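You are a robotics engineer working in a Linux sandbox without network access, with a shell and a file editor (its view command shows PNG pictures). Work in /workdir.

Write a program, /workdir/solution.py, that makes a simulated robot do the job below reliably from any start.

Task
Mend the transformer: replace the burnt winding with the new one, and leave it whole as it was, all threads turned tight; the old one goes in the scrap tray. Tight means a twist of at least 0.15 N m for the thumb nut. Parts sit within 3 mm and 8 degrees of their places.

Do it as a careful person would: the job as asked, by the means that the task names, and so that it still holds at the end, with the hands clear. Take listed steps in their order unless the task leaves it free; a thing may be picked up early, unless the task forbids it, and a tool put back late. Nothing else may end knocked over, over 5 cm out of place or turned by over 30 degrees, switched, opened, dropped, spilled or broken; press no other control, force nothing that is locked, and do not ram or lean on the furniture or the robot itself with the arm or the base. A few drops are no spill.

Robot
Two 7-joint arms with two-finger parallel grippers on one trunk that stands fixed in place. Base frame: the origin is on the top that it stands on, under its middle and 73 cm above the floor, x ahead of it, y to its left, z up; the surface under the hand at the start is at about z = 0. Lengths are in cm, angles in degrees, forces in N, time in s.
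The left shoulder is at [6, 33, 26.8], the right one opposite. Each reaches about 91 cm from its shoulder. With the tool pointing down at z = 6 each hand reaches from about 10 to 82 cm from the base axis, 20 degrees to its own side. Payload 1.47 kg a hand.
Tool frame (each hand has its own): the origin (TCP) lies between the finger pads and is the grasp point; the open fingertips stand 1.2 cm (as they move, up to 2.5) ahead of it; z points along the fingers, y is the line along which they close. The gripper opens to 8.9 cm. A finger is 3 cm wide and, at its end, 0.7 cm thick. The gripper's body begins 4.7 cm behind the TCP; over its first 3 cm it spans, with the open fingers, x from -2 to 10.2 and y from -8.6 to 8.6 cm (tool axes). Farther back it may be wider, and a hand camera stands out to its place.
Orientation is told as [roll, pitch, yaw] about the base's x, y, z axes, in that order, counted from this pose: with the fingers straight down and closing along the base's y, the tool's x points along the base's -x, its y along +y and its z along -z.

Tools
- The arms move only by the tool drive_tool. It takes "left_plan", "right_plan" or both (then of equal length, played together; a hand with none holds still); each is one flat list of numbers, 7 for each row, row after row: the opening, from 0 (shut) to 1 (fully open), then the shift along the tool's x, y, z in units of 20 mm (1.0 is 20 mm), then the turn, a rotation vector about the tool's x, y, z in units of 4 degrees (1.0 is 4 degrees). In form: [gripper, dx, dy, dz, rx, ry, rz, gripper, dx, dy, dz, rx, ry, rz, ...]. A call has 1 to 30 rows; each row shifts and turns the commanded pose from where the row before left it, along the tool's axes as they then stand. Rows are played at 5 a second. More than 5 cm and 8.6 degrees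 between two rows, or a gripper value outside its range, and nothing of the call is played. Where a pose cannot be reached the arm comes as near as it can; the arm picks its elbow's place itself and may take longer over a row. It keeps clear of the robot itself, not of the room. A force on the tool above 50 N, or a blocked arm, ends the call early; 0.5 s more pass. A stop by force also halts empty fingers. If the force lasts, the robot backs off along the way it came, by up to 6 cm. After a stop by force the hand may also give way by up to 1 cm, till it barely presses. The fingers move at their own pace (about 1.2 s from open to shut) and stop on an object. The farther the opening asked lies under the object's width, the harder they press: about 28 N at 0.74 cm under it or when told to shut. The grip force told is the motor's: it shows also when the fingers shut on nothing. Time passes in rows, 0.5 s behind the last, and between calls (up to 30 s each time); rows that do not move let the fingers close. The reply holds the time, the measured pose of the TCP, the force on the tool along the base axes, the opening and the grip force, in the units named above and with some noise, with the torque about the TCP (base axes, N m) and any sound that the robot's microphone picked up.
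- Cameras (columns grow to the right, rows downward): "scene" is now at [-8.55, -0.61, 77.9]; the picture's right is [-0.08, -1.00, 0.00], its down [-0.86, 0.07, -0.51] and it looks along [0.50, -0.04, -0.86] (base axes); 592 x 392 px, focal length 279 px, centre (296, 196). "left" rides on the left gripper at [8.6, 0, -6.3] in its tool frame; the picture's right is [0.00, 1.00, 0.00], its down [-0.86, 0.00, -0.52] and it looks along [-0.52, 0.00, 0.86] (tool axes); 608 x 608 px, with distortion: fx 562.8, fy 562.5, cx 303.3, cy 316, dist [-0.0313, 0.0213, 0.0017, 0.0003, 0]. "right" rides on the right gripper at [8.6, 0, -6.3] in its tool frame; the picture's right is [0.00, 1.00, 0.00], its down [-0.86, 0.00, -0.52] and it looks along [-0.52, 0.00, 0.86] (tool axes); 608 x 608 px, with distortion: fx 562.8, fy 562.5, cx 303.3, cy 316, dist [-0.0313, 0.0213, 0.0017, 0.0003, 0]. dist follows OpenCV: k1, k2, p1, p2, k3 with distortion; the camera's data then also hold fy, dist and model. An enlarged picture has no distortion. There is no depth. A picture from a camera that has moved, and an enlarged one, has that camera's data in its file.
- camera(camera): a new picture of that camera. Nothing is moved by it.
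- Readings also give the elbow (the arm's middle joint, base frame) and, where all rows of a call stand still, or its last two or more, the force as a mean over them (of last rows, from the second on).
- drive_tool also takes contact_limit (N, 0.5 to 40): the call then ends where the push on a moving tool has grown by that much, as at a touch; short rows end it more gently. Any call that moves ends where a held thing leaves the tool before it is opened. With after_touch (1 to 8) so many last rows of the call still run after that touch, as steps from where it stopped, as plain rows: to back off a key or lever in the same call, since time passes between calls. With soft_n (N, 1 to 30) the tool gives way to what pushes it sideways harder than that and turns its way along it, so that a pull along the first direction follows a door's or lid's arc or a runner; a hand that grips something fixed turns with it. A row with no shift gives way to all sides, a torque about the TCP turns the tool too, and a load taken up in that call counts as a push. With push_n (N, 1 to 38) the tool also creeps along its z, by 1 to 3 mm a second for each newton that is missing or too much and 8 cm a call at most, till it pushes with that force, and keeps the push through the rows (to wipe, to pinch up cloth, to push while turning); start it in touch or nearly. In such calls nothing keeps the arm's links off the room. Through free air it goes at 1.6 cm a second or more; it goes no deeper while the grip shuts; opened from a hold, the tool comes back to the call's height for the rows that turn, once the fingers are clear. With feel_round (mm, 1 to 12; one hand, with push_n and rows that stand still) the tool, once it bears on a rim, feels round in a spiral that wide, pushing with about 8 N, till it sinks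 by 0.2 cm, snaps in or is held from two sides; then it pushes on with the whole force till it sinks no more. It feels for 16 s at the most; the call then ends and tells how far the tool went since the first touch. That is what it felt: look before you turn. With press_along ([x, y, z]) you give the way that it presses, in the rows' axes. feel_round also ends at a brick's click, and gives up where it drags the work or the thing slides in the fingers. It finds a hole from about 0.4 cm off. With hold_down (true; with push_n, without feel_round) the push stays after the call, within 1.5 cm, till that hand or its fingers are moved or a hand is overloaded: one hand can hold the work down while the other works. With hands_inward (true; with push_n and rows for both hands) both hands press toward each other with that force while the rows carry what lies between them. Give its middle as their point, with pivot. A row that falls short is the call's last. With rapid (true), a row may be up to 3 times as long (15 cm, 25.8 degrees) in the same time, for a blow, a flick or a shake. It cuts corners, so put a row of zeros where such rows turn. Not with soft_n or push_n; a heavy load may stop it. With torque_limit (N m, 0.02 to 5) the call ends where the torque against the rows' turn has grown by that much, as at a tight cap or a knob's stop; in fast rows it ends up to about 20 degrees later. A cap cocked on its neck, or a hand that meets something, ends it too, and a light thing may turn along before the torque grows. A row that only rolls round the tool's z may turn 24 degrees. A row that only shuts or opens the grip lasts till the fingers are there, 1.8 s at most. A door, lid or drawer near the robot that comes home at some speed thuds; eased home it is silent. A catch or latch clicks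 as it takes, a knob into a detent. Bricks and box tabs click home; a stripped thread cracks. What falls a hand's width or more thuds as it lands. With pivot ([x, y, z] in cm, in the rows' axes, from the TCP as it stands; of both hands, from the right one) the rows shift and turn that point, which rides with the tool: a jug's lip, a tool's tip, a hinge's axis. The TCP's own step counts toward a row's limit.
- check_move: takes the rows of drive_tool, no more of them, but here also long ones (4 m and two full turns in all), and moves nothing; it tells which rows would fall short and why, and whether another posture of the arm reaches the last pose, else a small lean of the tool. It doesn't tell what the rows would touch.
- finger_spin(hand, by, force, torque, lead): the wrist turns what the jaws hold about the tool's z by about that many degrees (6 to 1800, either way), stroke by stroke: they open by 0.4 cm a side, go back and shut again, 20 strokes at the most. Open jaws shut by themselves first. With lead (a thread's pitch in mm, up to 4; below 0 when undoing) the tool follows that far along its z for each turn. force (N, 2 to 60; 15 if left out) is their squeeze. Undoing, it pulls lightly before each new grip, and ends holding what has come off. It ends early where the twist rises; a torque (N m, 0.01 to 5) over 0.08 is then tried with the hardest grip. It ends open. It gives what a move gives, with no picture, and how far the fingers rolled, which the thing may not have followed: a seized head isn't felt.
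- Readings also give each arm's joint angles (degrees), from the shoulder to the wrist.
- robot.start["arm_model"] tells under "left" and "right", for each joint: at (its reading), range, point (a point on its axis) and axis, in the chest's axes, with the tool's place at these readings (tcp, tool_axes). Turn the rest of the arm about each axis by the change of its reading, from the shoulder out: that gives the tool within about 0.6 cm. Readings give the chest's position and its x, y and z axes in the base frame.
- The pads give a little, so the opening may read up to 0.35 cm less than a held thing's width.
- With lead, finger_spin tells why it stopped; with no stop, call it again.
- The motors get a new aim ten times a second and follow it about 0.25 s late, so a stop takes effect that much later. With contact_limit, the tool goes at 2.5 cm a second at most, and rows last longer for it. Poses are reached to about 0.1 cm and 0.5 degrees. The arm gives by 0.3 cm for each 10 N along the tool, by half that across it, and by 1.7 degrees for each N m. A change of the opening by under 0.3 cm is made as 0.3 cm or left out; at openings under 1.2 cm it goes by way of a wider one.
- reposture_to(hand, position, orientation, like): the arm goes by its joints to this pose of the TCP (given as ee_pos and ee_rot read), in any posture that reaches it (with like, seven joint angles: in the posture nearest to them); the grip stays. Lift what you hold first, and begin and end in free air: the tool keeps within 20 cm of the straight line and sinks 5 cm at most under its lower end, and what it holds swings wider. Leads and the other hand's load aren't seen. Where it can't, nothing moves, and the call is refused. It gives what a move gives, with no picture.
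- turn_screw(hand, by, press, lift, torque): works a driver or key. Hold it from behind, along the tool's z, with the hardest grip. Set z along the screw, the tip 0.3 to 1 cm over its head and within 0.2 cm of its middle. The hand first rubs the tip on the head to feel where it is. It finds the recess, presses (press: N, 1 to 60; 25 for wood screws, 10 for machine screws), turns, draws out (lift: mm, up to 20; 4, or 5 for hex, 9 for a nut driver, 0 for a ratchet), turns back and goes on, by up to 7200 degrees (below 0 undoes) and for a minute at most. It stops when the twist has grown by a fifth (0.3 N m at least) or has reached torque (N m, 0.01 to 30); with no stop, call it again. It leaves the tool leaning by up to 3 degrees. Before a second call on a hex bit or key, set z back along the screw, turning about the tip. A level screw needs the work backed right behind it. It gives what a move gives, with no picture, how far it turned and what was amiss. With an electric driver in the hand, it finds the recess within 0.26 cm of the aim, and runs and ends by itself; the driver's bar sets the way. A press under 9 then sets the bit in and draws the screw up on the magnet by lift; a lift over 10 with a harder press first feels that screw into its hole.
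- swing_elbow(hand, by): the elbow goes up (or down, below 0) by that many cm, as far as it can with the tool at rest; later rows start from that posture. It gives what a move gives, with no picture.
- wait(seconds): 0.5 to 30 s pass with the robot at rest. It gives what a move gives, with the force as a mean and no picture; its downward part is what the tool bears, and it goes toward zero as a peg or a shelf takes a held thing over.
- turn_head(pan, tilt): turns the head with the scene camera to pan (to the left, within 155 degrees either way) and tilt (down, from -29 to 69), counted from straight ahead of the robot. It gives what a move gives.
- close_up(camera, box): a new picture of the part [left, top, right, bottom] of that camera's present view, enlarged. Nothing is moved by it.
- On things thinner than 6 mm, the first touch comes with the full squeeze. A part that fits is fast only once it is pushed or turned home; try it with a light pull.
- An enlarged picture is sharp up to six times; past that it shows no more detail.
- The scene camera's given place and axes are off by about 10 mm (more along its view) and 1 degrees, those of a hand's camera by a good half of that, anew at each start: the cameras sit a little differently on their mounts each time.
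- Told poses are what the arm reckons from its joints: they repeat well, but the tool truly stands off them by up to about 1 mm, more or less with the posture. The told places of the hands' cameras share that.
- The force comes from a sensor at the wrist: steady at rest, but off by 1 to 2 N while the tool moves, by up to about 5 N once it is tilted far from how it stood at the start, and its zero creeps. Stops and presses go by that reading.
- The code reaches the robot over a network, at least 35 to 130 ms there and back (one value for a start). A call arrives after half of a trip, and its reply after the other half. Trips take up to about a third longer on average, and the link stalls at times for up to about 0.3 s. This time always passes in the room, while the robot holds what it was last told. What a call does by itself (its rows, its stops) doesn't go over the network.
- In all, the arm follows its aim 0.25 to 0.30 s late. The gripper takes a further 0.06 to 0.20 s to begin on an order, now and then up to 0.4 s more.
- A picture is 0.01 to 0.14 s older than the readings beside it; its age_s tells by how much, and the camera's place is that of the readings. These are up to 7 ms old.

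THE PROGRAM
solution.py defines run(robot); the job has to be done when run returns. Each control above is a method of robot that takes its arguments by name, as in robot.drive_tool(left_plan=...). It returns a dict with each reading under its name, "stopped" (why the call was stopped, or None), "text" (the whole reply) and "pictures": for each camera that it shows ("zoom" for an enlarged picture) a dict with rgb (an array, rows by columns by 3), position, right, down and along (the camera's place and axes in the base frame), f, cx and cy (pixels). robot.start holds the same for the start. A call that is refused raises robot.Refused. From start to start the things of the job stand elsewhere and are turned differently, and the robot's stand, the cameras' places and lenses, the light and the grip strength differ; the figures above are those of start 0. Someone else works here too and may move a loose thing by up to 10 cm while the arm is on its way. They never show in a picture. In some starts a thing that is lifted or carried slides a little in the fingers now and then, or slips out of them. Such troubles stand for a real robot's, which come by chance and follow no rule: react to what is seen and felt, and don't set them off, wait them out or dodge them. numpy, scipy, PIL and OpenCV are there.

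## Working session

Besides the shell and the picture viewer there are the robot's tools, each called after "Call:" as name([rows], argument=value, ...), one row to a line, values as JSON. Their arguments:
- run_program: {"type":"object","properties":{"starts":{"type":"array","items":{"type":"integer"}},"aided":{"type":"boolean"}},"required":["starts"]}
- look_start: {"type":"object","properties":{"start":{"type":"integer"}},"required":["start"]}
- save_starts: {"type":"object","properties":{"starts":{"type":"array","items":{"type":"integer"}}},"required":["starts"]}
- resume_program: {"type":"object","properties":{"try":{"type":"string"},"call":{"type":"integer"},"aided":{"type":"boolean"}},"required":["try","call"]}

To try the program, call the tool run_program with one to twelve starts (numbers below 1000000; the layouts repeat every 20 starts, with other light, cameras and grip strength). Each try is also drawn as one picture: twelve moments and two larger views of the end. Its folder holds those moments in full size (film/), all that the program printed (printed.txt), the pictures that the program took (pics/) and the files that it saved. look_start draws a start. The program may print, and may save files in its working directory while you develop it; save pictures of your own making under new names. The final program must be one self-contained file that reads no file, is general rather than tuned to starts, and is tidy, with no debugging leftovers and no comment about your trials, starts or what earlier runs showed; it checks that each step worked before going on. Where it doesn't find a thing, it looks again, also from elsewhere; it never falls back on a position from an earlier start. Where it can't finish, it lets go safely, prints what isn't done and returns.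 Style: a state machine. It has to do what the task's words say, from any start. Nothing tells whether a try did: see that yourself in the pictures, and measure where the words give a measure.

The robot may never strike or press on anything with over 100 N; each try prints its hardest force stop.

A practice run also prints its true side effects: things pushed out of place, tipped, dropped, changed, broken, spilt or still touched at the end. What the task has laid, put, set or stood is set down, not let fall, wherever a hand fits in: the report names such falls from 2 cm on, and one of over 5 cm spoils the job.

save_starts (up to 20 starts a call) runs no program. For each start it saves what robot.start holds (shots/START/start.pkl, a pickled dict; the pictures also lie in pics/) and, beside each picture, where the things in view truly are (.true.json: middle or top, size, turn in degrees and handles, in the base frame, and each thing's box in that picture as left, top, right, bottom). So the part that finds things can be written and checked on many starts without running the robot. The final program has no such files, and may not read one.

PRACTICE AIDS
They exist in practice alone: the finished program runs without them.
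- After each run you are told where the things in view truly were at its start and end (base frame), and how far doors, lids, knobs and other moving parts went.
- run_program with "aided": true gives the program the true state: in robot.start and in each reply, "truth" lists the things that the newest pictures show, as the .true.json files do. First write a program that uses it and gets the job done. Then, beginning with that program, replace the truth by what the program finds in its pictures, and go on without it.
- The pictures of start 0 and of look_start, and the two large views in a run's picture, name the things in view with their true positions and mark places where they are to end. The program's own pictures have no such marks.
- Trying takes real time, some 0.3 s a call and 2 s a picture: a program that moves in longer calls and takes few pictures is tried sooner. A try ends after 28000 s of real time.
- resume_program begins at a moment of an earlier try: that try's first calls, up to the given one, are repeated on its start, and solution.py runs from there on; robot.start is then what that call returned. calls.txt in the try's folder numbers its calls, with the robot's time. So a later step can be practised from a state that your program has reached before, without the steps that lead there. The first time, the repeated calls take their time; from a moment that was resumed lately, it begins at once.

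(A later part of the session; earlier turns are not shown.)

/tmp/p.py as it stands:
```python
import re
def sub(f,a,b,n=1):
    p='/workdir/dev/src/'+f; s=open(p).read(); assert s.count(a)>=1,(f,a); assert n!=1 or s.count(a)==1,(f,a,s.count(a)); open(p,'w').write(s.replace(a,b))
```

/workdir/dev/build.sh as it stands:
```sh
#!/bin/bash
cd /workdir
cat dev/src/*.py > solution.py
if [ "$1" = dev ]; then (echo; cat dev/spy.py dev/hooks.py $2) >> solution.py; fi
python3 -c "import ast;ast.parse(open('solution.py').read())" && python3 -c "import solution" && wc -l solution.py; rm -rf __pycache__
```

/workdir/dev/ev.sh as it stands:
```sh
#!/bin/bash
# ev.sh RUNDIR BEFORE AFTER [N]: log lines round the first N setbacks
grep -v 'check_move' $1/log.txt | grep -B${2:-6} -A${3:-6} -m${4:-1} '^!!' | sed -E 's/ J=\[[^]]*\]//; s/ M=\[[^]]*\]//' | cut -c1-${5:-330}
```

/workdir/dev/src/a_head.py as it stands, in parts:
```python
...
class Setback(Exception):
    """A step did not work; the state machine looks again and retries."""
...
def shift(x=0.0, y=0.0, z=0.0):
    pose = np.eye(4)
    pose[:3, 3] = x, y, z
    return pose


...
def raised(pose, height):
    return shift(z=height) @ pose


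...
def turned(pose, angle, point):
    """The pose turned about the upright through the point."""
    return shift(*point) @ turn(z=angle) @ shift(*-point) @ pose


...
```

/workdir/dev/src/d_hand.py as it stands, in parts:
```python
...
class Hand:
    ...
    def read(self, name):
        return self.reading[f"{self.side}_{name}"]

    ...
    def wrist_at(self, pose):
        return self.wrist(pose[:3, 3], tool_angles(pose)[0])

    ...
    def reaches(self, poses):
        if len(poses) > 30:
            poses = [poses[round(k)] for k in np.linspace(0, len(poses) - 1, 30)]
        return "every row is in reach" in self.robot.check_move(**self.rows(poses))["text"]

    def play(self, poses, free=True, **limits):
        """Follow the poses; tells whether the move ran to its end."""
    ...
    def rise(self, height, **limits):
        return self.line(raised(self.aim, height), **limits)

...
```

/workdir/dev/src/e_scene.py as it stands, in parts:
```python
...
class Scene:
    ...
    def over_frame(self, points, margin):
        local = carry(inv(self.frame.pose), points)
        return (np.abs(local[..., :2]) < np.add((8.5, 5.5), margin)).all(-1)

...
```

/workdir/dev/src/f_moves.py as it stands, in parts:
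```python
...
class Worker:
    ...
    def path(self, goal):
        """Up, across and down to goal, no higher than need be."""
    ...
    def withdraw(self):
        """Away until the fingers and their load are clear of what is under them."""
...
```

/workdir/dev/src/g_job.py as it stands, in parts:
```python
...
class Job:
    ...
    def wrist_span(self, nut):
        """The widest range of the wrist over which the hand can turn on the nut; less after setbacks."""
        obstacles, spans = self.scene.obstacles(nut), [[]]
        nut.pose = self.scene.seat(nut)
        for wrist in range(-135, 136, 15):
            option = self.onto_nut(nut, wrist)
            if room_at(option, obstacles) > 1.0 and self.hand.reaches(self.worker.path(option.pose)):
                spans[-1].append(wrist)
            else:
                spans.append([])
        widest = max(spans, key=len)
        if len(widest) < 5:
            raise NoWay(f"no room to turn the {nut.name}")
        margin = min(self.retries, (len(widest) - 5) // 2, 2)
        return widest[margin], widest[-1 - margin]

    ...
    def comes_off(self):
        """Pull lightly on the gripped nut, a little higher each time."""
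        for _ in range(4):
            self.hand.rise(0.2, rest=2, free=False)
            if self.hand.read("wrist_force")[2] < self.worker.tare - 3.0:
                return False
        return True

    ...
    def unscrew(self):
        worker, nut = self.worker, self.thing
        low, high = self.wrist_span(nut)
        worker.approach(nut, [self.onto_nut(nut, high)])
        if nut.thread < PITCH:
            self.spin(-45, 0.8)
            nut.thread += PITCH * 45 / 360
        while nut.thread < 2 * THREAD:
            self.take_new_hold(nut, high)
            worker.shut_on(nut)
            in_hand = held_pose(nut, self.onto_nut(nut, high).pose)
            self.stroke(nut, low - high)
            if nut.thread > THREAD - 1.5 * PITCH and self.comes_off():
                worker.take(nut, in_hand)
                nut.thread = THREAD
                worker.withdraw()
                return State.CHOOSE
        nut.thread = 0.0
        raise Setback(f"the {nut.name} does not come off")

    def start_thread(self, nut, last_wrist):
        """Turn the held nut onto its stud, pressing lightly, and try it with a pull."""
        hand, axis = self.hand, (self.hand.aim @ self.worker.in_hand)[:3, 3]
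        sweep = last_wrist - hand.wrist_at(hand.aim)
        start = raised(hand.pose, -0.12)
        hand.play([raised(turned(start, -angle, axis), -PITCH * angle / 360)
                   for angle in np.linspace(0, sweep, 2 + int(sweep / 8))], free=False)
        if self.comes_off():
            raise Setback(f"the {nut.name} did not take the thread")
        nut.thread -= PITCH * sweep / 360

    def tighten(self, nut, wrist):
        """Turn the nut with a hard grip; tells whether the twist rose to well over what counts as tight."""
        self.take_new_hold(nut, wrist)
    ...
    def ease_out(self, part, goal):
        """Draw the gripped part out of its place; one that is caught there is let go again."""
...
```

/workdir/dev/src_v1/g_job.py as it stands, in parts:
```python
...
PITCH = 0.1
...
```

```bash
cd /workdir; grep -B32 -A50 'the arm fell short' runs/032_start74/log.txt | grep -v 'every row' | sed -E 's/ M=\[[^]]*\]//' | cut -c1-330
```

```text
803 D {right: 5} t=1320.3 p=[19.04,3.03,7.42] r=[0.2,-0.1,-51.6] F=[-0.8,-0.8,-0.7] w=2.55 g=24.8 J=[76,0,-6,146,0,34,-58] 
== insert second thumb nut call=803 real=837
   # span (-135, 135)
   # best 0.1s [20.80,23.98,13.03] [30.24,0.24,0.14] w 2.55 play 1.3 cost 5 wrist -135 room 1.63
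824 D {right: 20} t=1327.8 p=[20.79,23.96,14.79] r=[0.3,0.3,30.2] F=[-0.8,-0.5,-1.1] w=2.55 g=24.8 J=[79,27,-4,94,3,59,-136] 
825 camera v110_insert
   # confirm True [0.75] transformer mid=[20.81,17.99,5.37] yaw=-89.5 lean=0.5 TRUE [20.9, 18.0, 5.3] yaw=-90.0 tilt=0 err=[-0.09,-0.01,0.07]
   # grip True [0.9, 0.54] in_hand [-0.08,0.09,2.73] tilt [0.06,0.12] second thumb nut mid=[20.80,24.08,12.76] yaw=120.2 lean=0.3 TRUE [20.9, 24.1, 12.7] yaw=41.0 tilt=0 err=[-0.10,-0.02,0.06]
826 D {right: 2} t=1329.3 p=[20.78,23.96,14.76] r=[-0.1,0.5,30.7] F=[-0.9,-0.8,-1.0] w=2.55 g=25.0 J=[79,27,-4,94,2,60,-137] 
827 D {right: 8, contact_limit: 5} t=1331.3 p=[20.75,23.89,13.02] r=[0.1,0.9,30.6] F=[-0.6,-0.8,-0.1] w=2.52 g=24.5 J=[78,28,-4,95,3,57,-137] stopped in row 7 (right hand): the force on the tool changed by as much as was asked; the commanded pose now lies on the row's line, as far along as the tool got
   # touch second thumb nut above 0.02
828 D {right: 30} t=1333.5 p=[20.74,23.94,13.0] r=[0.2,0.8,-22.0] F=[1.7,-0.5,1.8] w=2.52 g=24.7 J=[85,28,-12,96,8,56,-88] right hand out of reach, approached as far as the arm can: row 8 (row 8: the arm would meet the other arm; short by 0.0 cm and 3.0 degrees)
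!! setback the arm fell short
== recover second thumb nut call=828 real=852
829 D {right: 3} t=1334.7 p=[20.48,23.57,13.61] r=[-0.7,0.8,-21.9] F=[-0.8,-3.5,-15.5] w=2.55 g=25.1 J=[85,28,-12,96,8,58,-87] 
830 D {right: 6} t=1335.6 p=[20.59,24.03,17.01] r=[0.2,1.0,-21.8] F=[-1.0,-0.8,-0.2] w=0.0 g=20.0 J=[85,26,-12,93,7,62,-87] right hand out of reach, approached as far as the arm can: row 1 (row 1: the arm would meet the other arm; short by 1.7 cm and 0.0 degrees) | stopped in row 2 (right hand): the held thing left the tool; the
831 D {right: 9} t=1338.0 p=[13.47,-3.92,37.01] r=[0.5,1.0,-21.8] F=[-0.7,-0.8,-0.2] w=0.0 g=20.6 J=[86,-35,-8,124,-3,89,-78] 
832 reposture_to {hand: right, position: [26.0, -16.0, 36.0], orientation: [0.0, 12.000000000000004, -90.0], like: [40.36453657309736, 0.0, 0.0, 95.0, 0.0, 90.0, -49.635463426902675]} t=1339.9 p=[26.01,-16.04,36.0] r=[-0.1,12.2,-90.2] F=[-0.7,-1.0,-0.4] w=0.0 g=20.6 J=[32,-48,-1,136,10,86,-59] 
834 D {right: 23} t=1345.2 p=[18.06,17.08,34.35] r=[0.1,8.1,18.8] F=[-0.8,-0.6,-0.3] w=0.0 g=20.7 J=[62,12,14,83,4,90,-124] 
835 wait {seconds: 1.5} t=1347.2 p=[18.07,17.07,34.35] r=[0.1,8.1,18.8] F=[-1.0,-0.6,-0.3] w=0.0 g=20.4 J=[62,12,14,83,4,90,-124] 
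!! setback the second thumb nut slipped out
== recover second thumb nut call=835 real=859
836 D {right: 1} t=1348.6 p=[18.07,17.07,34.35] r=[0.1,8.2,18.8] F=[-0.9,-0.6,-0.3] w=3.29 g=0.0 J=[62,12,14,83,4,90,-124] 
837 D {right: 2} t=1349.6 p=[18.06,17.07,34.79] r=[0.0,8.2,18.8] F=[-0.6,-0.9,-0.6] w=3.29 g=0.0 J=[62,12,14,82,4,91,-124] 
== search second thumb nut call=837 real=859
839 D {right: 6} t=1352.3 p=[15.25,15.95,34.36] r=[-0.1,7.7,21.2] F=[-0.6,-0.8,-0.7] w=8.89 g=0.2 J=[63,8,15,88,4,89,-124] 
840 camera v111_search
842 D {right: 19} t=1356.9 p=[16.43,19.45,34.38] r=[0.1,7.7,-58.2] F=[-0.7,-0.9,-0.7] w=8.89 g=0.0 J=[65,7,13,92,4,76,-45] 
843 camera v112_search
845 D {right: 21} t=1361.9 p=[20.49,18.57,34.39] r=[-0.1,7.9,-148.2] F=[-0.7,-1.1,-0.2] w=8.89 g=0.0 J=[67,7,10,92,-7,76,47] 
846 camera v113_search
848 D {right: 19} t=1366.5 p=[19.92,14.81,34.42] r=[0.0,8.4,131.6] F=[-0.8,-0.9,-0.7] w=8.89 g=0.0 J=[70,8,8,87,-8,90,127] 
849 camera v114_search
   # confirm True [0.79] transformer mid=[20.60,18.81,5.30] yaw=-89.1 lean=0.3 TRUE [20.7, 18.8, 5.3] yaw=-89.0 tilt=0 err=[-0.10,0.01,0.00]
   # candidates second thumb nut 0.5s [0.89, 0.89, 0.63] ['second thumb nut mid=[20.51,24.83,10.91] yaw=-50.9 lean=0.4 TRUE [20.6, 24.8, 10.9] yaw=-7.0 tilt=0 err=[-0.09,0.03,0.01]']
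851 D {right: 8} t=1371.0 p=[22.91,22.7,34.39] r=[-0.1,8.1,130.6] F=[-0.7,-1.0,-0.7] w=8.89 g=0.0 J=[75,29,2,58,-8,98,125] 
852 camera v115_search
854 D {right: 19} t=1375.6 p=[23.58,26.52,34.46] r=[-0.1,7.8,-149.6] F=[-0.6,-0.7,-0.4] w=8.89 g=0.2 J=[66,27,14,64,-12,85,49] 
855 camera v116_search
856 check_move {right: 21}  right hand would fall short: row 17 (row 17: the arm would meet the other arm; short by 0.2 cm and 4.0 degrees; no clear posture reaches the last pose from here; it does with the tool turned by [13.0, 8.0, 0.0] degrees about the base axes)
858 D {right: 30} t=1382.5 p=[18.24,23.94,34.42] r=[0.2,8.1,20.5] F=[-0.7,-1.0,-0.8] w=8.89 g=0.0 J=[51,34,42,58,-14,98,-114] 
859 camera v117_search
   # confirm True [0.78] transformer mid=[20.60,18.83,5.34] yaw=-89.1 lean=0.3 TRUE [20.7, 18.8, 5.3] yaw=-89.0 tilt=0 err=[-0.10,0.03,0.04]
   # candidates second thumb nut 0.4s [0.91, 0.9, 0.64] ['second thumb nut mid=[20.51,24.83,10.97] yaw=-74.4 lean=0.7 TRUE [20.6, 24.8, 10.9] yaw=-7.0 tilt=0 err=[-0.09,0.03,0.07]']
== pick second thumb nut call=859 real=878
860 D {right: 1} t=1384.9 p=[18.28,23.93,36.87] r=[0.2,8.1,20.4] F=[-0.5,-1.0,-0.6] w=8.89 g=0.1 J=[55,36,41,49,-16,104,-114] 
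861 D {right: 8} t=1387.1 p=[12.24,-3.75,37.02] r=[0.4,8.0,20.4] F=[-0.8,-0.9,-0.7] w=8.89 g=0.1 J=[34,-35,26,120,19,98,-144] 
862 reposture_to {hand: right, position: [26.0, -16.0, 36.0], orientation: [0.0, 12.000000000000004, -90.0], like: [40.36453657309736, 0.0, 0.0, 95.0, 0.0, 90.0, -49.635463426902675]} t=1389.6 p=[25.99,-16.03,35.96] r=[0.1,12.2,-90.1] F=[-0.6,-0.8,-0.9] w=8.89 g=0.1 J=[32,-48,-1,136,10,86,-59] 
   # best 0.3s [20.49,24.83,13.05] [-74.42,-0.00,0.67] w 2.55 play 1.3 cost 20 wrist -30 room 1.61
864 D {right: 19} t=1395.2 p=[20.34,24.79,14.94] r=[0.5,-0.4,-74.3] F=[-0.5,-0.6,-0.8] w=3.88 g=0.2 J=[54,31,28,92,-17,62,-19] 
865 camera v118_pick
   # confirm True [0.84] second thumb nut mid=[20.53,24.87,10.96] yaw=-74.2 lean=0.6 TRUE [20.6, 24.8, 10.9] yaw=-7.0 tilt=0 err=[-0.07,0.07,0.06]
866 D {right: 2} t=1396.4 p=[20.47,24.78,14.95] r=[0.6,0.1,-74.3] F=[-0.5,-0.9,-0.7] w=3.88 g=0.0 J=[54,31,28,92,-16,61,-19] 
867 D {right: 4, contact_limit: 6} t=1397.8 p=[20.42,24.83,12.94] r=[0.6,0.1,-74.3] F=[-0.5,-0.8,-0.6] w=3.88 g=0.0 J=[54,32,27,93,-17,58,-19] 
```

```bash
cd /workdir; cat > /tmp/e.py <<'E'
exec(open('/tmp/p.py').read())
sub('g_job.py','''        """The widest range of the wrist over which the hand can turn on the nut; less after setbacks."""
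        obstacles, spans = self.scene.obstacles(nut), [[]]
''','''        """The widest range of the wrist over which the hand can turn on the nut; less after setbacks."""
        obstacles, spans = self.scene.obstacles(nut), [[]]
        leeway = shift(x=0.7 * (1 + self.retries % 2))
''')
sub('g_job.py','self.hand.reaches(self.worker.path(option.pose)):','self.hand.reaches(self.worker.path(option.pose @ leeway)):')
sub('g_job.py','''        sweep = last_wrist - hand.wrist_at(hand.aim)
        start = raised(hand.pose, -0.12)
        hand.play([raised(turned(start, -angle, axis), -PITCH * angle / 360)
                   for angle in np.linspace(0, sweep, 2 + int(sweep / 8))], free=False)
        if self.comes_off():
            raise Setback(f"the {nut.name} did not take the thread")
        nut.thread -= PITCH * sweep / 360
''','''        start = raised(hand.pose, -0.12)
        sweep = last_wrist - hand.wrist_at(start)
        with suppress(NoWay):
            hand.play([raised(turned(start, -angle, axis), -PITCH * angle / 360)
                       for angle in np.linspace(0, sweep, 2 + int(abs(sweep) / 8))], free=False)
        if self.comes_off():
            raise Setback(f"the {nut.name} did not take the thread")
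        nut.thread -= PITCH * (hand.wrist_at(hand.pose) - hand.wrist_at(start)) / 360
''')
sub('g_job.py','''        try:
            worker.withdraw()
        except NoWay as trouble:
''','''        try:
            if worker.held and scene.over_frame(hand.aim[:3, 3], 0.0):
                hand.rise(0.25, rest=1, free=False)
                self.ease_out(worker.held, raised(hand.aim, 2.5))
            worker.withdraw()
        except NoWay as trouble:
''')
E
python3 /tmp/e.py; grep -h 'span' runs/02[89]_start*/log.txt runs/032*/log.txt | sort | uniq -c | sort -rn; grep -H 'span' runs/02[89]_start*/log.txt runs/032*/log.txt | grep -v '135, 135' | sort | uniq -c; dev/build.sh dev dev/dropper.py
```

```text
     95    # span (-135, 135)
     10    # span (-135, 30)
      2    # span (-45, 135)
      1    # span (-60, 120)
      1    # span (-30, 135)
      1    # span (-135, 60)
      1    # span (-120, 15)
      1    # span (-120, 120)
      1 runs/028_start14/log.txt:   # span (-45, 135)
      6 runs/028_start18/log.txt:   # span (-135, 30)
      1 runs/028_start7/log.txt:   # span (-60, 120)
      1 runs/029_start46/log.txt:   # span (-135, 30)
      1 runs/029_start46/log.txt:   # span (-135, 60)
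      1 runs/032_start66/log.txt:   # span (-120, 120)
      1 runs/032_start66/log.txt:   # span (-120, 15)
      3 runs/032_start66/log.txt:   # span (-135, 30)
      1 runs/032_start74/log.txt:   # span (-30, 135)
      1 runs/032_start74/log.txt:   # span (-45, 135)
2128 solution.py
```

Call:
run_program(starts=[94,96,87,83,86,98,99,80], aided=true)

```text
start 94: the program ran to its end; ended at 1251 s after 779 calls; force stops 0; side effects: none; picture: runs/037_start94/film.png
truly, at the start (base frame, cm): copper coil middle [20.8, 20.2, 5.1], turned -90.0 degrees; new winding middle [6.5, 11.6, 1.7], turned 142.0 degrees; red insulating collar middle [20.8, 15.8, 6.3], turned -90.0 degrees; clamp bar middle [20.8, 18.0, 9.1], turned -90.0 degrees; thumb nut middle [20.8, 24.0, 10.3], turned -90.0 degrees; thumb nut middle [20.8, 12.0, 10.3], turned -90.0 degrees; burnt winding middle [20.8, 15.8, 5.1], turned -90.0 degrees; scrap top [19.2, -15.8, 0.4], turned -97.0 degrees; leaflet middle [46.8, 17.7, 13.3], turned -83.0 degrees; transformer frame middle [20.8, 18.0, 5.3], turned -90.0 degrees; scrap tray middle [19.2, -15.8, 1.3], turned -97.0 degrees
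truly, at the end (base frame, cm): copper coil middle [20.8, 20.0, 5.1], turned -90.0 degrees; new winding middle [20.8, 15.6, 5.1], turned 101.0 degrees; red insulating collar middle [20.8, 15.6, 6.3], turned -79.0 degrees; upper ferrite core middle [20.7, 17.8, 6.8], turned -91.0 degrees; clamp bar middle [20.8, 17.9, 9.1], turned -89.0 degrees; thumb nut middle [20.7, 23.8, 10.3], turned -77.0 degrees; thumb nut middle [20.8, 11.8, 10.3], turned -94.0 degrees; burnt winding middle [20.1, -13.9, 2.1], turned -67.0 degrees; scrap top [19.2, -15.8, 0.4], turned -97.0 degrees; transformer frame middle [20.8, 17.8, 5.3], turned -90.0 degrees; leaflet middle [46.8, 17.7, 13.3], turned -83.0 degrees
set_down: the first thumb nut slipped out
pick: the upper core slipped out
set_down: the collar slipped out
pick: the burnt winding slipped out
pick: the burnt winding slipped out
pick: the burnt winding has turned in the fingers
insert: the collar slipped out
insert: the upper core slipped out
inspect: the burnt winding is not where it was

start 96: the program ran to its end; ended at 1111 s after 581 calls; force stops 0; side effects: lt nut2 on the floor; picture: runs/037_start96/film.png
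truly, at the start (base frame, cm): copper coil middle [30.8, -4.8, 5.1], turned -90.0 degrees; new winding middle [37.1, -23.1, 1.7], turned 86.0 degrees; red insulating collar middle [30.8, -9.2, 6.3], turned -90.0 degrees; upper ferrite core middle [30.8, -7.0, 6.8], turned -90.0 degrees; clamp bar middle [30.8, -7.0, 9.1], turned -90.0 degrees; thumb nut middle [30.8, -1.0, 10.3], turned -90.0 degrees; thumb nut middle [30.8, -13.0, 10.3], turned -90.0 degrees; burnt winding middle [30.8, -9.2, 5.1], turned -90.0 degrees; scrap top [19.5, -27.1, 0.4], turned -19.0 degrees; leaflet middle [56.8, 1.9, 13.3], turned -87.0 degrees; transformer frame middle [30.8, -7.0, 5.3], turned -90.0 degrees; green valve middle [36.6, -62.0, 5.4], turned -45.0 degrees; white top cap middle [30.8, -55.0, 0.9], turned 90.0 degrees; red valve middle [30.0, -62.0, 4.6], turned -130.0 degrees; scrap tray middle [19.5, -27.1, 1.3], turned -19.0 degrees; red valve middle [33.3, -68.0, 4.6], turned -80.0 degrees
truly, at the end (base frame, cm): copper coil middle [30.8, -4.8, 5.1], turned -90.0 degrees; new winding middle [37.1, -23.1, 1.7], turned 86.0 degrees; red insulating collar middle [30.8, -9.2, 6.3], turned -90.0 degrees; upper ferrite core middle [30.7, -7.0, 6.8], turned -91.0 degrees; clamp bar middle [30.8, -7.0, 9.1], turned -90.0 degrees; thumb nut middle [19.0, -4.6, 0.7], turned -62.0 degrees; burnt winding middle [30.8, -9.2, 5.1], turned -90.0 degrees; scrap top [19.5, -27.1, 0.4], turned -19.0 degrees; transformer frame middle [30.8, -7.0, 5.3], turned -90.0 degrees; scrap tray middle [19.5, -27.1, 1.3], turned -19.0 degrees
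set_down: the second thumb nut slipped out
set_down: the first thumb nut slipped out
search: the first thumb nut is not to be seen
pick: no way to the place for the first thumb nut
search: row 16 steps farther than a row can; nothing moved
search: row 16 steps farther than a row can; nothing moved
search: row 16 steps farther than a row can; nothing moved
search: row 16 steps farther than a row can; nothing moved
search: row 16 steps farther than a row can; nothing moved
search: row 16 steps farther than a row can; nothing moved
search: row 16 steps farther than a row can; nothing moved
Not done: the burnt winding is not in the tray; the new winding is not on the frame; the first thumb nut is not on the frame; the second thumb nut is not on the frame; the first thumb nut is not known to be tight; the second thumb nut is not known to be tight

start 87: the program ran to its end; ended at 1509 s after 921 calls; force stops 0; side effects: none; picture: runs/037_start87/film.png
truly, at the start (base frame, cm): copper coil middle [15.8, -4.8, 5.1], turned -90.0 degrees; new winding middle [-0.7, -15.0, 1.7], turned 103.0 degrees; red insulating collar middle [15.8, -9.2, 6.3], turned -90.0 degrees; upper ferrite core middle [15.8, -7.0, 6.8], turned -90.0 degrees; clamp bar middle [15.8, -7.0, 9.1], turned -90.0 degrees; thumb nut middle [15.8, -1.0, 10.3], turned -90.0 degrees; thumb nut middle [15.8, -13.0, 10.3], turned -90.0 degrees; burnt winding middle [15.8, -9.2, 5.1], turned -90.0 degrees; scrap top [24.0, -38.7, 0.4], turned -90.0 degrees; leaflet middle [40.0, 5.5, 13.3], turned -80.0 degrees; scrap tray middle [24.0, -38.7, 1.3], turned -90.0 degrees; transformer frame middle [15.8, -7.0, 5.3], turned -90.0 degrees
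truly, at the end (base frame, cm): copper coil middle [15.8, -4.8, 5.1], turned -90.0 degrees; new winding middle [15.8, -9.2, 5.1], turned 32.0 degrees; red insulating collar middle [15.8, -9.2, 6.3], turned -178.0 degrees; upper ferrite core middle [15.8, -6.9, 6.8], turned -90.0 degrees; clamp bar middle [15.8, -7.0, 9.1], turned -90.0 degrees; thumb nut middle [15.8, -1.0, 10.3], turned 88.0 degrees; thumb nut middle [15.8, -13.0, 10.3], turned -88.0 degrees; burnt winding middle [24.1, -40.2, 2.1], turned -59.0 degrees; scrap top [24.0, -38.7, 0.4], turned -90.0 degrees; transformer frame middle [15.8, -7.0, 5.3], turned -90.0 degrees; leaflet middle [40.0, 5.5, 13.3], turned -80.0 degrees
unscrew: no room to turn the second thumb nut
set_down: the first thumb nut slipped out
set_down: the clamp bar slipped out
insert: the new winding slipped out
insert: the upper core slipped out
insert: the second thumb nut slipped out

start 83: the program ran to its end; ended at 1301 s after 744 calls; force stops 0; side effects: none; picture: runs/037_start83/film.png
truly, at the start (base frame, cm): copper coil middle [30.8, 10.2, 5.1], turned -90.0 degrees; new winding middle [38.4, -9.3, 1.7], turned -91.0 degrees; red insulating collar middle [30.8, 5.8, 6.3], turned -90.0 degrees; upper ferrite core middle [30.8, 8.0, 6.8], turned -90.0 degrees; clamp bar middle [30.8, 8.0, 9.1], turned -90.0 degrees; thumb nut middle [30.8, 14.0, 10.3], turned -90.0 degrees; thumb nut middle [30.8, 2.0, 10.3], turned -90.0 degrees; burnt winding middle [30.8, 5.8, 5.1], turned -90.0 degrees; scrap top [14.7, -1.9, 0.4], turned -169.0 degrees; leaflet middle [56.0, 19.8, 13.3], turned -105.0 degrees; transformer frame middle [30.8, 8.0, 5.3], turned -90.0 degrees; scrap tray middle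 [14.7, -1.9, 1.3], turned -169.0 degrees
truly, at the end (base frame, cm): copper coil middle [30.7, 10.2, 5.1], turned -90.0 degrees; new winding middle [30.8, 5.8, 5.1], turned 71.0 degrees; red insulating collar middle [30.8, 5.8, 6.3], turned 76.0 degrees; upper ferrite core middle [30.8, 8.0, 6.8], turned -89.0 degrees; clamp bar middle [30.8, 8.1, 9.1], turned -89.0 degrees; thumb nut middle [30.7, 14.0, 10.3], turned -112.0 degrees; thumb nut middle [30.8, 2.0, 10.3], turned 109.0 degrees; burnt winding middle [14.7, -1.8, 2.1], turned -138.0 degrees; scrap top [14.7, -1.9, 0.4], turned -169.0 degrees; transformer frame middle [30.7, 8.0, 5.3], turned -90.0 degrees; leaflet middle [56.0, 19.8, 13.3], turned -105.0 degrees; scrap tray middle [14.7, -1.9, 1.3], turned -169.0 degrees
set_down: the second thumb nut slipped out
set_down: the first thumb nut slipped out
set_down: the upper core slipped out
set_down: the collar slipped out
insert: the new winding slipped out

start 86: the program ran to its end; ended at 1486 s after 903 calls; force stops 0; side effects: lt burnt was dropped, not set down; picture: runs/037_start86/film.png
truly, at the start (base frame, cm): copper coil middle [25.8, 15.2, 5.1], turned -90.0 degrees; new winding middle [19.4, -5.6, 1.7], turned 9.0 degrees; red insulating collar middle [25.8, 10.8, 6.3], turned -90.0 degrees; upper ferrite core middle [25.8, 13.0, 6.8], turned -90.0 degrees; clamp bar middle [25.8, 13.0, 9.1], turned -90.0 degrees; thumb nut middle [25.8, 19.0, 10.3], turned -90.0 degrees; thumb nut middle [25.8, 7.0, 10.3], turned -90.0 degrees; burnt winding middle [25.8, 10.8, 5.1], turned -90.0 degrees; scrap top [23.1, -16.6, 0.4], turned -79.0 degrees; leaflet middle [49.4, 12.3, 13.3], turned -78.0 degrees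; transformer frame middle [25.8, 13.0, 5.3], turned -90.0 degrees; scrap tray middle [23.1, -16.6, 1.3], turned -79.0 degrees
truly, at the end (base frame, cm): copper coil middle [25.8, 15.2, 5.1], turned -90.0 degrees; new winding middle [25.8, 10.8, 5.1], turned -8.0 degrees; red insulating collar middle [25.7, 10.8, 6.3], turned 105.0 degrees; upper ferrite core middle [25.8, 13.0, 6.8], turned -91.0 degrees; clamp bar middle [25.8, 13.0, 9.1], turned -91.0 degrees; thumb nut middle [25.8, 19.0, 10.3], turned -165.0 degrees; thumb nut middle [25.8, 7.0, 10.3], turned -85.0 degrees; burnt winding middle [23.1, -16.6, 2.1], turned -50.0 degrees; scrap top [23.1, -16.6, 0.4], turned -78.0 degrees; transformer frame middle [25.8, 13.0, 5.3], turned -90.0 degrees; leaflet middle [49.4, 12.3, 13.3], turned -78.0 degrees; scrap tray middle [23.1, -16.6, 1.3], turned -78.0 degrees
set_down: the second thumb nut slipped out
pick: the fingers did not get the second thumb nut
pick: the second thumb nut is not where it was
set_down: the upper core slipped out
set_down: the collar slipped out
set_down: the arm fell short
set_down: the burnt winding slipped out
insert: the collar slipped out

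start 98: the program ran to its end; ended at 1694 s after 987 calls; force stops 0; side effects: none; picture: runs/037_start98/film.png
truly, at the start (base frame, cm): copper coil middle [25.8, 15.2, 5.1], turned -90.0 degrees; red insulating collar middle [25.8, 10.8, 6.3], turned -90.0 degrees; upper ferrite core middle [25.8, 13.0, 6.8], turned -90.0 degrees; clamp bar middle [25.8, 13.0, 9.1], turned -90.0 degrees; thumb nut middle [25.8, 19.0, 10.3], turned -90.0 degrees; thumb nut middle [25.8, 7.0, 10.3], turned -90.0 degrees; burnt winding middle [25.8, 10.8, 5.1], turned -90.0 degrees; leaflet middle [45.4, 12.4, 13.3], turned -92.0 degrees; transformer frame middle [25.8, 13.0, 5.3], turned -90.0 degrees
truly, at the end (base frame, cm): copper coil middle [25.7, 15.1, 5.1], turned -90.0 degrees; new winding middle [25.7, 10.7, 5.1], turned -109.0 degrees; red insulating collar middle [25.7, 10.7, 6.3], turned -88.0 degrees; upper ferrite core middle [25.7, 12.9, 6.8], turned -90.0 degrees; clamp bar middle [25.7, 13.0, 9.1], turned -89.0 degrees; thumb nut middle [25.6, 18.9, 10.3], turned 58.0 degrees; thumb nut middle [25.7, 6.9, 10.3], turned -59.0 degrees; leaflet middle [45.4, 12.4, 13.3], turned -92.0 degrees; transformer frame middle [25.7, 12.9, 5.3], turned -89.0 degrees
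set_down: the second thumb nut slipped out
pick: the second thumb nut slipped out
set_down: the first thumb nut slipped out
set_down: the clamp bar slipped out
pick: the upper core slipped out
pick: the new winding is not where it was
insert: the new winding slipped out

start 99: the program ran to its end; ended at 1348 s after 632 calls; force stops 0; side effects: none; picture: runs/037_start99/film.png
truly, at the start (base frame, cm): copper coil middle [20.8, 5.2, 5.1], turned -90.0 degrees; new winding middle [25.3, -15.1, 1.7], turned -50.0 degrees; red insulating collar middle [20.8, 0.8, 6.3], turned -90.0 degrees; upper ferrite core middle [20.8, 3.0, 6.8], turned -90.0 degrees; clamp bar middle [20.8, 3.0, 9.1], turned -90.0 degrees; thumb nut middle [20.8, 9.0, 10.3], turned -90.0 degrees; thumb nut middle [20.8, -3.0, 10.3], turned -90.0 degrees; burnt winding middle [20.8, 0.8, 5.1], turned -90.0 degrees; leaflet middle [44.7, -1.3, 13.3], turned -87.0 degrees; transformer frame middle [20.8, 3.0, 5.3], turned -90.0 degrees; scrap tray middle [5.8, -16.4, 1.3], turned 47.0 degrees
truly, at the end (base frame, cm): 
set_down: the second thumb nut slipped out
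pick: the second thumb nut is not where it was
pick: the hand met something
pick: the hand met something
pick: the hand met something
Not done: the burnt winding is not in the tray; the new winding is not on the frame; the second thumb nut is not on the frame; the first thumb nut is not known to be tight; the second thumb nut is not known to be tight

start 80: the program ran to its end; ended at 1363 s after 784 calls; force stops 0; side effects: none; picture: runs/037_start80/film.png
truly, at the start (base frame, cm): copper coil middle [15.8, 5.2, 5.1], turned -90.0 degrees; new winding middle [15.6, -15.8, 1.7], turned -136.0 degrees; red insulating collar middle [15.8, 0.8, 6.3], turned -90.0 degrees; upper ferrite core middle [15.8, 3.0, 6.8], turned -90.0 degrees; clamp bar middle [15.8, 3.0, 9.1], turned -90.0 degrees; thumb nut middle [15.8, 9.0, 10.3], turned -90.0 degrees; thumb nut middle [15.8, -3.0, 10.3], turned -90.0 degrees; burnt winding middle [15.8, 0.8, 5.1], turned -90.0 degrees; scrap top [26.6, -27.9, 0.4], turned -103.0 degrees; leaflet middle [38.6, 9.5, 13.3], turned -77.0 degrees; scrap tray middle [26.6, -27.9, 1.3], turned -103.0 degrees; transformer frame middle [15.8, 3.0, 5.3], turned -90.0 degrees; green valve middle [21.6, -52.0, 5.4], turned -45.0 degrees; valve stand middle [18.3, -55.0, 1.2], turned -90.0 degrees
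truly, at the end (base frame, cm): copper coil middle [15.8, 5.2, 5.1], turned -90.0 degrees; new winding middle [15.4, -16.1, 1.7], turned -133.0 degrees; red insulating collar middle [7.0, -11.0, 0.4], turned 74.0 degrees; upper ferrite core middle [5.1, 13.0, 1.8], turned -90.0 degrees; clamp bar middle [41.0, -25.2, 0.5], turned 90.0 degrees; thumb nut middle [25.0, -11.1, 0.7], turned -79.0 degrees; burnt winding middle [26.8, -27.9, 2.1], turned 46.0 degrees; scrap top [26.6, -27.9, 0.4], turned -103.0 degrees
set_down: the first thumb nut slipped out
set_down: the upper core slipped out
set_down: the collar slipped out
pick: the burnt winding slipped out
set_down: the burnt winding slipped out
pick: the arm fell short
pick: the arm fell short
pick: the arm fell short
pick: the arm fell short
pick: the arm fell short
pick: the arm fell short
pick: the arm fell short
pick: the arm fell short
Not done: the new winding is not on the frame; the collar is not on the frame; the upper core is not on the frame; the clamp bar is not on the frame; the first thumb nut is not on the frame; the second thumb nut is not on the frame; the first thumb nut is not known to be tight; the second thumb nut is not known to be tight
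```

```bash
cd /workdir; grep -E '^==|^!!|@@|#' runs/037_start80/log.txt | tail -75 | head -50 | cut -c1-230; dev/ev.sh runs/037_start80 5 8 100 | grep -B12 -A14 -m2 'fell short$' | cut -c1-400
```

```text
!! setback the arm fell short
== recover new winding call=434 real=484
== search new winding call=438 real=486
   # confirm True [0.84] transformer mid=[15.78,3.03,5.32] yaw=-90.0 lean=0.1 TRUE [15.8, 3.0, 5.3] yaw=-90.0 tilt=0 err=[-0.02,0.03,0.02]
   # candidates new winding 1.8s [0.9, 0.9, 0.34, 0.34, 0.03, 0.03] ['new winding mid=[15.36,-16.01,1.70] yaw=149.9 lean=0.0 TRUE [15.4, -16.1, 1.7] yaw=-133.0 tilt=0 err=[-0.04,0.09,0.00]']
== pick new winding call=450 real=500
   # best 0.2s [15.36,-16.01,3.13] [149.86,-0.00,0.00] w 5.20 play 1.3 cost 19 wrist 91 room 2.00
   # confirm True [0.9] new winding mid=[15.41,-16.04,1.76] yaw=148.6 lean=0.1 TRUE [15.4, -16.1, 1.7] yaw=-133.0 tilt=0 err=[0.01,0.06,0.06]
!! setback the arm fell short
== recover new winding call=455 real=504
== search new winding call=459 real=507
   # confirm True [0.84] transformer mid=[15.76,3.04,5.28] yaw=-90.0 lean=0.1 TRUE [15.8, 3.0, 5.3] yaw=-90.0 tilt=0 err=[-0.04,0.04,-0.02]
   # candidates new winding 1.8s [0.9, 0.9, 0.34, 0.34, 0.03, 0.03] ['new winding mid=[15.34,-16.01,1.70] yaw=161.9 lean=0.0 TRUE [15.4, -16.1, 1.7] yaw=-133.0 tilt=0 err=[-0.06,0.09,0.00]']
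== pick new winding call=471 real=520
   # best 0.2s [15.34,-16.01,3.13] [176.88,-0.00,0.00] w 5.20 play 1.3 cost 19 wrist 64 room 2.00
   # confirm True [0.92] new winding mid=[15.40,-16.01,1.77] yaw=159.3 lean=0.1 TRUE [15.4, -16.1, 1.7] yaw=-133.0 tilt=0 err=[-0.00,0.09,0.07]
!! setback the arm fell short
== recover new winding call=476 real=524
== search new winding call=480 real=527
   # confirm True [0.84] transformer mid=[15.78,3.05,5.25] yaw=-90.0 lean=0.0 TRUE [15.8, 3.0, 5.3] yaw=-90.0 tilt=0 err=[-0.02,0.05,-0.05]
   # candidates new winding 1.7s [0.9, 0.9, 0.33, 0.32, 0.03, 0.03] ['new winding mid=[15.36,-16.02,1.70] yaw=157.7 lean=0.0 TRUE [15.4, -16.1, 1.7] yaw=-133.0 tilt=0 err=[-0.04,0.08,0.00]']
== pick new winding call=492 real=538
   # best 0.2s [15.36,-16.02,3.13] [127.73,-0.00,0.00] w 5.20 play 1.3 cost 19 wrist 113 room 2.00
   # confirm True [0.89] new winding mid=[15.38,-16.02,1.75] yaw=159.0 lean=0.1 TRUE [15.4, -16.1, 1.7] yaw=-133.0 tilt=0 err=[-0.02,0.08,0.05]
!! setback the arm fell short
== recover new winding call=497 real=542
== search new winding call=501 real=544
   # confirm True [0.84] transformer mid=[15.78,3.07,5.25] yaw=-90.0 lean=0.1 TRUE [15.8, 3.0, 5.3] yaw=-90.0 tilt=0 err=[-0.02,0.07,-0.05]
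   # candidates new winding 1.6s [0.9, 0.9, 0.35, 0.34, 0.03, 0.03] ['new winding mid=[15.35,-16.01,1.70] yaw=148.4 lean=0.0 TRUE [15.4, -16.1, 1.7] yaw=-133.0 tilt=0 err=[-0.05,0.09,0.00]']
   # candidates new winding 1.7s [0.92, 0.92, 0.4, 0.39, 0.04, 0.04] ['new winding mid=[15.36,-16.02,1.70] yaw=156.2 lean=0.0 TRUE [15.4, -16.1, 1.7] yaw=-133.0 tilt=0 err=[-0.04,0.08,0.00]']
   # candidates new winding 0.4s [0.94, 0.62, 0.0, 0.0] ['new winding mid=[15.31,-15.94,1.71] yaw=-0.1 lean=0.0 TRUE [15.4, -16.1, 1.7] yaw=-133.0 tilt=0 err=[-0.09,0.16,0.01]']
   # candidates new winding 1.0s [0.9, 0.9, 0.48, 0.48, 0.04, 0.03] ['new winding mid=[15.36,-16.05,1.70] yaw=168.9 lean=0.0 TRUE [15.4, -16.1, 1.7] yaw=-133.0 tilt=0 err=[-0.04,0.05,0.00]']
   # candidates new winding 0.8s [0.94, 0.94, 0.47, 0.46, 0.04, 0.03] ['new winding mid=[15.33,-16.02,1.70] yaw=154.2 lean=0.0 TRUE [15.4, -16.1, 1.7] yaw=-133.0 tilt=0 err=[-0.07,0.08,0.00]']
   # candidates new winding 0.5s [0.94, 0.58, 0.04, 0.02] ['new winding mid=[15.40,-16.01,1.72] yaw=0.7 lean=0.1 TRUE [15.4, -16.1, 1.7] yaw=-133.0 tilt=0 err=[-0.00,0.09,0.02]']
== pick new winding call=564 real=594
   # best 0.2s [15.35,-16.01,3.13] [-91.59,-0.00,0.00] w 5.20 play 1.3 cost 19 wrist -27 room 2.00
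   # confirm True [0.91] new winding mid=[15.35,-15.95,1.76] yaw=146.9 lean=0.2 TRUE [15.4, -16.1, 1.7] yaw=-133.0 tilt=0 err=[-0.05,0.15,0.06]
!! setback the arm fell short
== recover new winding call=569 real=598
== search new winding call=573 real=599
   # confirm True [0.84] transformer mid=[15.78,3.07,5.26] yaw=-90.0 lean=0.0 TRUE [15.8, 3.0, 5.3] yaw=-90.0 tilt=0 err=[-0.02,0.07,-0.04]
   # candidates new winding 1.7s [0.89, 0.89, 0.34, 0.32, 0.03, 0.03] ['new winding mid=[15.36,-16.01,1.70] yaw=169.4 lean=0.0 TRUE [15.4, -16.1, 1.7] yaw=-133.0 tilt=0 err=[-0.04,0.09,0.00]']
   # candidates new winding 1.9s [0.92, 0.92, 0.4, 0.4, 0.04, 0.04] ['new winding mid=[15.35,-16.01,1.70] yaw=150.7 lean=0.0 TRUE [15.4, -16.1, 1.7] yaw=-133.0 tilt=0 err=[-0.05,0.09,0.00]']
   # candidates new winding 0.4s [0.94, 0.35, 0.0, 0.0] ['new winding mid=[15.29,-15.91,1.71] yaw=-0.2 lean=0.0 TRUE [15.4, -16.1, 1.7] yaw=-133.0 tilt=0 err=[-0.11,0.19,0.01]']
   # candidates new winding 1.0s [0.91, 0.9, 0.51, 0.5, 0.04, 0.03] ['new winding mid=[15.36,-16.05,1.70] yaw=166.2 lean=0.0 TRUE [15.4, -16.1, 1.7] yaw=-133.0 tilt=0 err=[-0.04,0.05,0.00]']
   # candidates new winding 0.8s [0.94, 0.94, 0.54, 0.52, 0.03, 0.03] ['new winding mid=[15.38,-16.02,1.70] yaw=139.6 lean=0.0 TRUE [15.4, -16.1, 1.7] yaw=-133.0 tilt=0 err=[-0.02,0.08,0.00]']
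   # candidates new winding 0.5s [0.94, 0.59, 0.04, 0.03] ['new winding mid=[15.40,-16.00,1.72] yaw=0.9 lean=0.1 TRUE [15.4, -16.1, 1.7] yaw=-133.0 tilt=0 err=[0.00,0.10,0.02]']
== pick new winding call=636 real=654
   # best 0.2s [15.36,-16.01,3.13] [-70.59,-0.00,0.00] w 5.20 play 1.3 cost 19 wrist -48 room 2.00
   # confirm True [0.92] new winding mid=[15.35,-15.96,1.75] yaw=169.2 lean=0.1 TRUE [15.4, -16.1, 1.7] yaw=-133.0 tilt=0 err=[-0.05,0.14,0.05]
365 D {right: 2} t=625.8 p=[23.19,-19.04,15.72] r=[0.0,0.3,-83.1] F=[0.9,0.4,-0.1] w=3.28 g=0.1 
== search burnt winding call=365 real=412
367 D {right: 16} t=630.5 p=[21.65,-16.99,34.39] r=[0.0,8.0,-15.8] F=[0.9,0.3,-0.1] w=8.84 g=0.0 
368 camera v047_search
370 D {right: 19} t=635.2 p=[24.84,-14.8,34.38] r=[-0.3,7.9,-95.4] F=[0.7,0.1,-0.1] w=8.84 g=0.1 
371 camera v048_search
--
410 D {right: 10} t=714.2 p=[15.56,-15.74,7.77] r=[0.3,0.0,-113.8] F=[0.7,0.6,-0.2] w=6.47 g=0.0 
411 camera v057_pick
   # confirm True [0.91] new winding mid=[15.40,-15.98,1.78] yaw=-173.5 lean=0.2 TRUE [15.4, -16.1, 1.7] yaw=-133.0 tilt=0 err=[-0.00,0.12,0.08]
412 D {right: 2} t=715.5 p=[15.44,-16.04,7.72] r=[0.3,0.0,-113.8] F=[0.7,0.4,-0.1] w=6.47 g=0.1 
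413 D {right: 10, contact_limit: 6} t=716.3 p=[15.43,-16.04,7.72] r=[0.3,0.0,-113.8] F=[0.7,0.5,0.0] w=6.47 g=0.0 right hand out of reach, approached as far as the arm can: row 1 (row 1: the arm would meet the robot's body; short by 0.4 cm and 0.0 degrees)
!! setback the arm fell short
== recover new winding call=413 real=462
414 D {right: 2} t=717.4 p=[15.41,-16.02,8.21] r=[0.3,0.1,-113.8] F=[0.7,0.4,-0.1] w=6.47 g=0.0 
415 D {right: 8} t=719.6 p=[15.59,-16.06,36.97] r=[0.1,0.0,-113.8] F=[0.7,0.4,-0.1] w=6.47 g=0.1 
416 D {right: 1} t=720.4 p=[15.61,-16.08,37.0] r=[0.1,0.0,-113.8] F=[0.5,0.2,-0.1] w=6.47 g=0.2 
417 reposture_to {hand: right, position: [26.0, -16.0, 36.0], orientation: [0.0, 12.000000000000004, -90.0], like: [40.36453657309736, 0.0, 0.0, 95.0, 0.0, 90.0, -49.635463426902675]} t=721.9 p=[25.98,-15.97,36.01] r=[0.1,12.1,-90.1] F=[0.4,0.2,0.2] w=6.47 g=0.0 
== search new winding call=417 real=463
419 D {right: 21} t=727.3 p=[14.26,-12.24,34.38] r=[0.0,8.2,7.1] F=[0.7,0.3,0.3] w=8.87 g=0.0 
420 camera v058_search
--
431 D {right: 21} t=751.1 p=[15.31,-15.99,7.68] r=[0.1,0.0,-153.5] F=[0.5,0.2,0.3] w=6.47 g=0.0 
432 camera v062_pick
   # confirm True [0.92] new winding mid=[15.41,-15.99,1.75] yaw=159.9 lean=0.1 TRUE [15.4, -16.1, 1.7] yaw=-133.0 tilt=0 err=[0.01,0.11,0.05]
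433 D {right: 2} t=752.5 p=[15.44,-15.98,7.78] r=[0.1,0.0,-153.5] F=[0.6,0.1,0.1] w=6.47 g=0.2 
434 D {right: 10, contact_limit: 6} t=753.5 p=[15.43,-16.01,7.45] r=[0.1,0.0,-153.5] F=[0.4,0.0,0.2] w=6.47 g=0.1 right hand out of reach, approached as far as the arm can: row 2 (row 2: the arm would meet the robot's body; short by 0.5 cm and 0.0 degrees)
!! setback the arm fell short
== recover new winding call=434 real=484
435 D {right: 2} t=754.5 p=[15.41,-16.04,7.97] r=[0.1,0.0,-153.5] F=[0.6,0.3,0.0] w=6.47 g=0.0 
436 D {right: 8} t=756.7 p=[15.47,-16.19,36.99] r=[0.1,0.1,-153.6] F=[0.5,0.2,0.1] w=6.47 g=0.1 
437 D {right: 1} t=757.5 p=[15.44,-16.14,37.01] r=[0.1,0.0,-153.5] F=[0.5,0.2,-0.1] w=6.47 g=0.1 
438 reposture_to {hand: right, position: [26.0, -16.0, 36.0], orientation: [0.0, 12.000000000000004, -90.0], like: [40.36453657309736, 0.0, 0.0, 95.0, 0.0, 90.0, -49.635463426902675]} t=759.9 p=[26.02,-16.04,35.95] r=[-0.2,12.1,-89.9] F=[0.6,0.7,0.0] w=6.47 g=0.1 
== search new winding call=438 real=486
440 D {right: 21} t=765.2 p=[14.28,-12.13,34.4] r=[-0.1,7.9,6.9] F=[0.9,0.2,0.3] w=8.87 g=0.1 
441 camera v063_search
--
452 D {right: 13} t=787.5 p=[15.28,-16.07,7.69] r=[0.0,0.0,149.8] F=[0.3,0.3,0.4] w=6.47 g=0.0 
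453 camera v067_pick
   # confirm True [0.9] new winding mid=[15.41,-16.04,1.76] yaw=148.6 lean=0.1 TRUE [15.4, -16.1, 1.7] yaw=-133.0 tilt=0 err=[0.01,0.06,0.06]
454 D {right: 2} t=788.9 p=[15.33,-15.99,7.79] r=[0.0,0.0,149.8] F=[0.5,0.5,0.1] w=6.47 g=0.1 
455 D {right: 10, contact_limit: 6} t=789.9 p=[15.35,-15.99,7.39] r=[0.0,0.0,149.8] F=[0.6,0.1,0.1] w=6.47 g=0.1 right hand out of reach, approached as far as the arm can: row 2 (row 2: the arm would meet the robot's body; short by 0.5 cm and 0.0 degrees)
```

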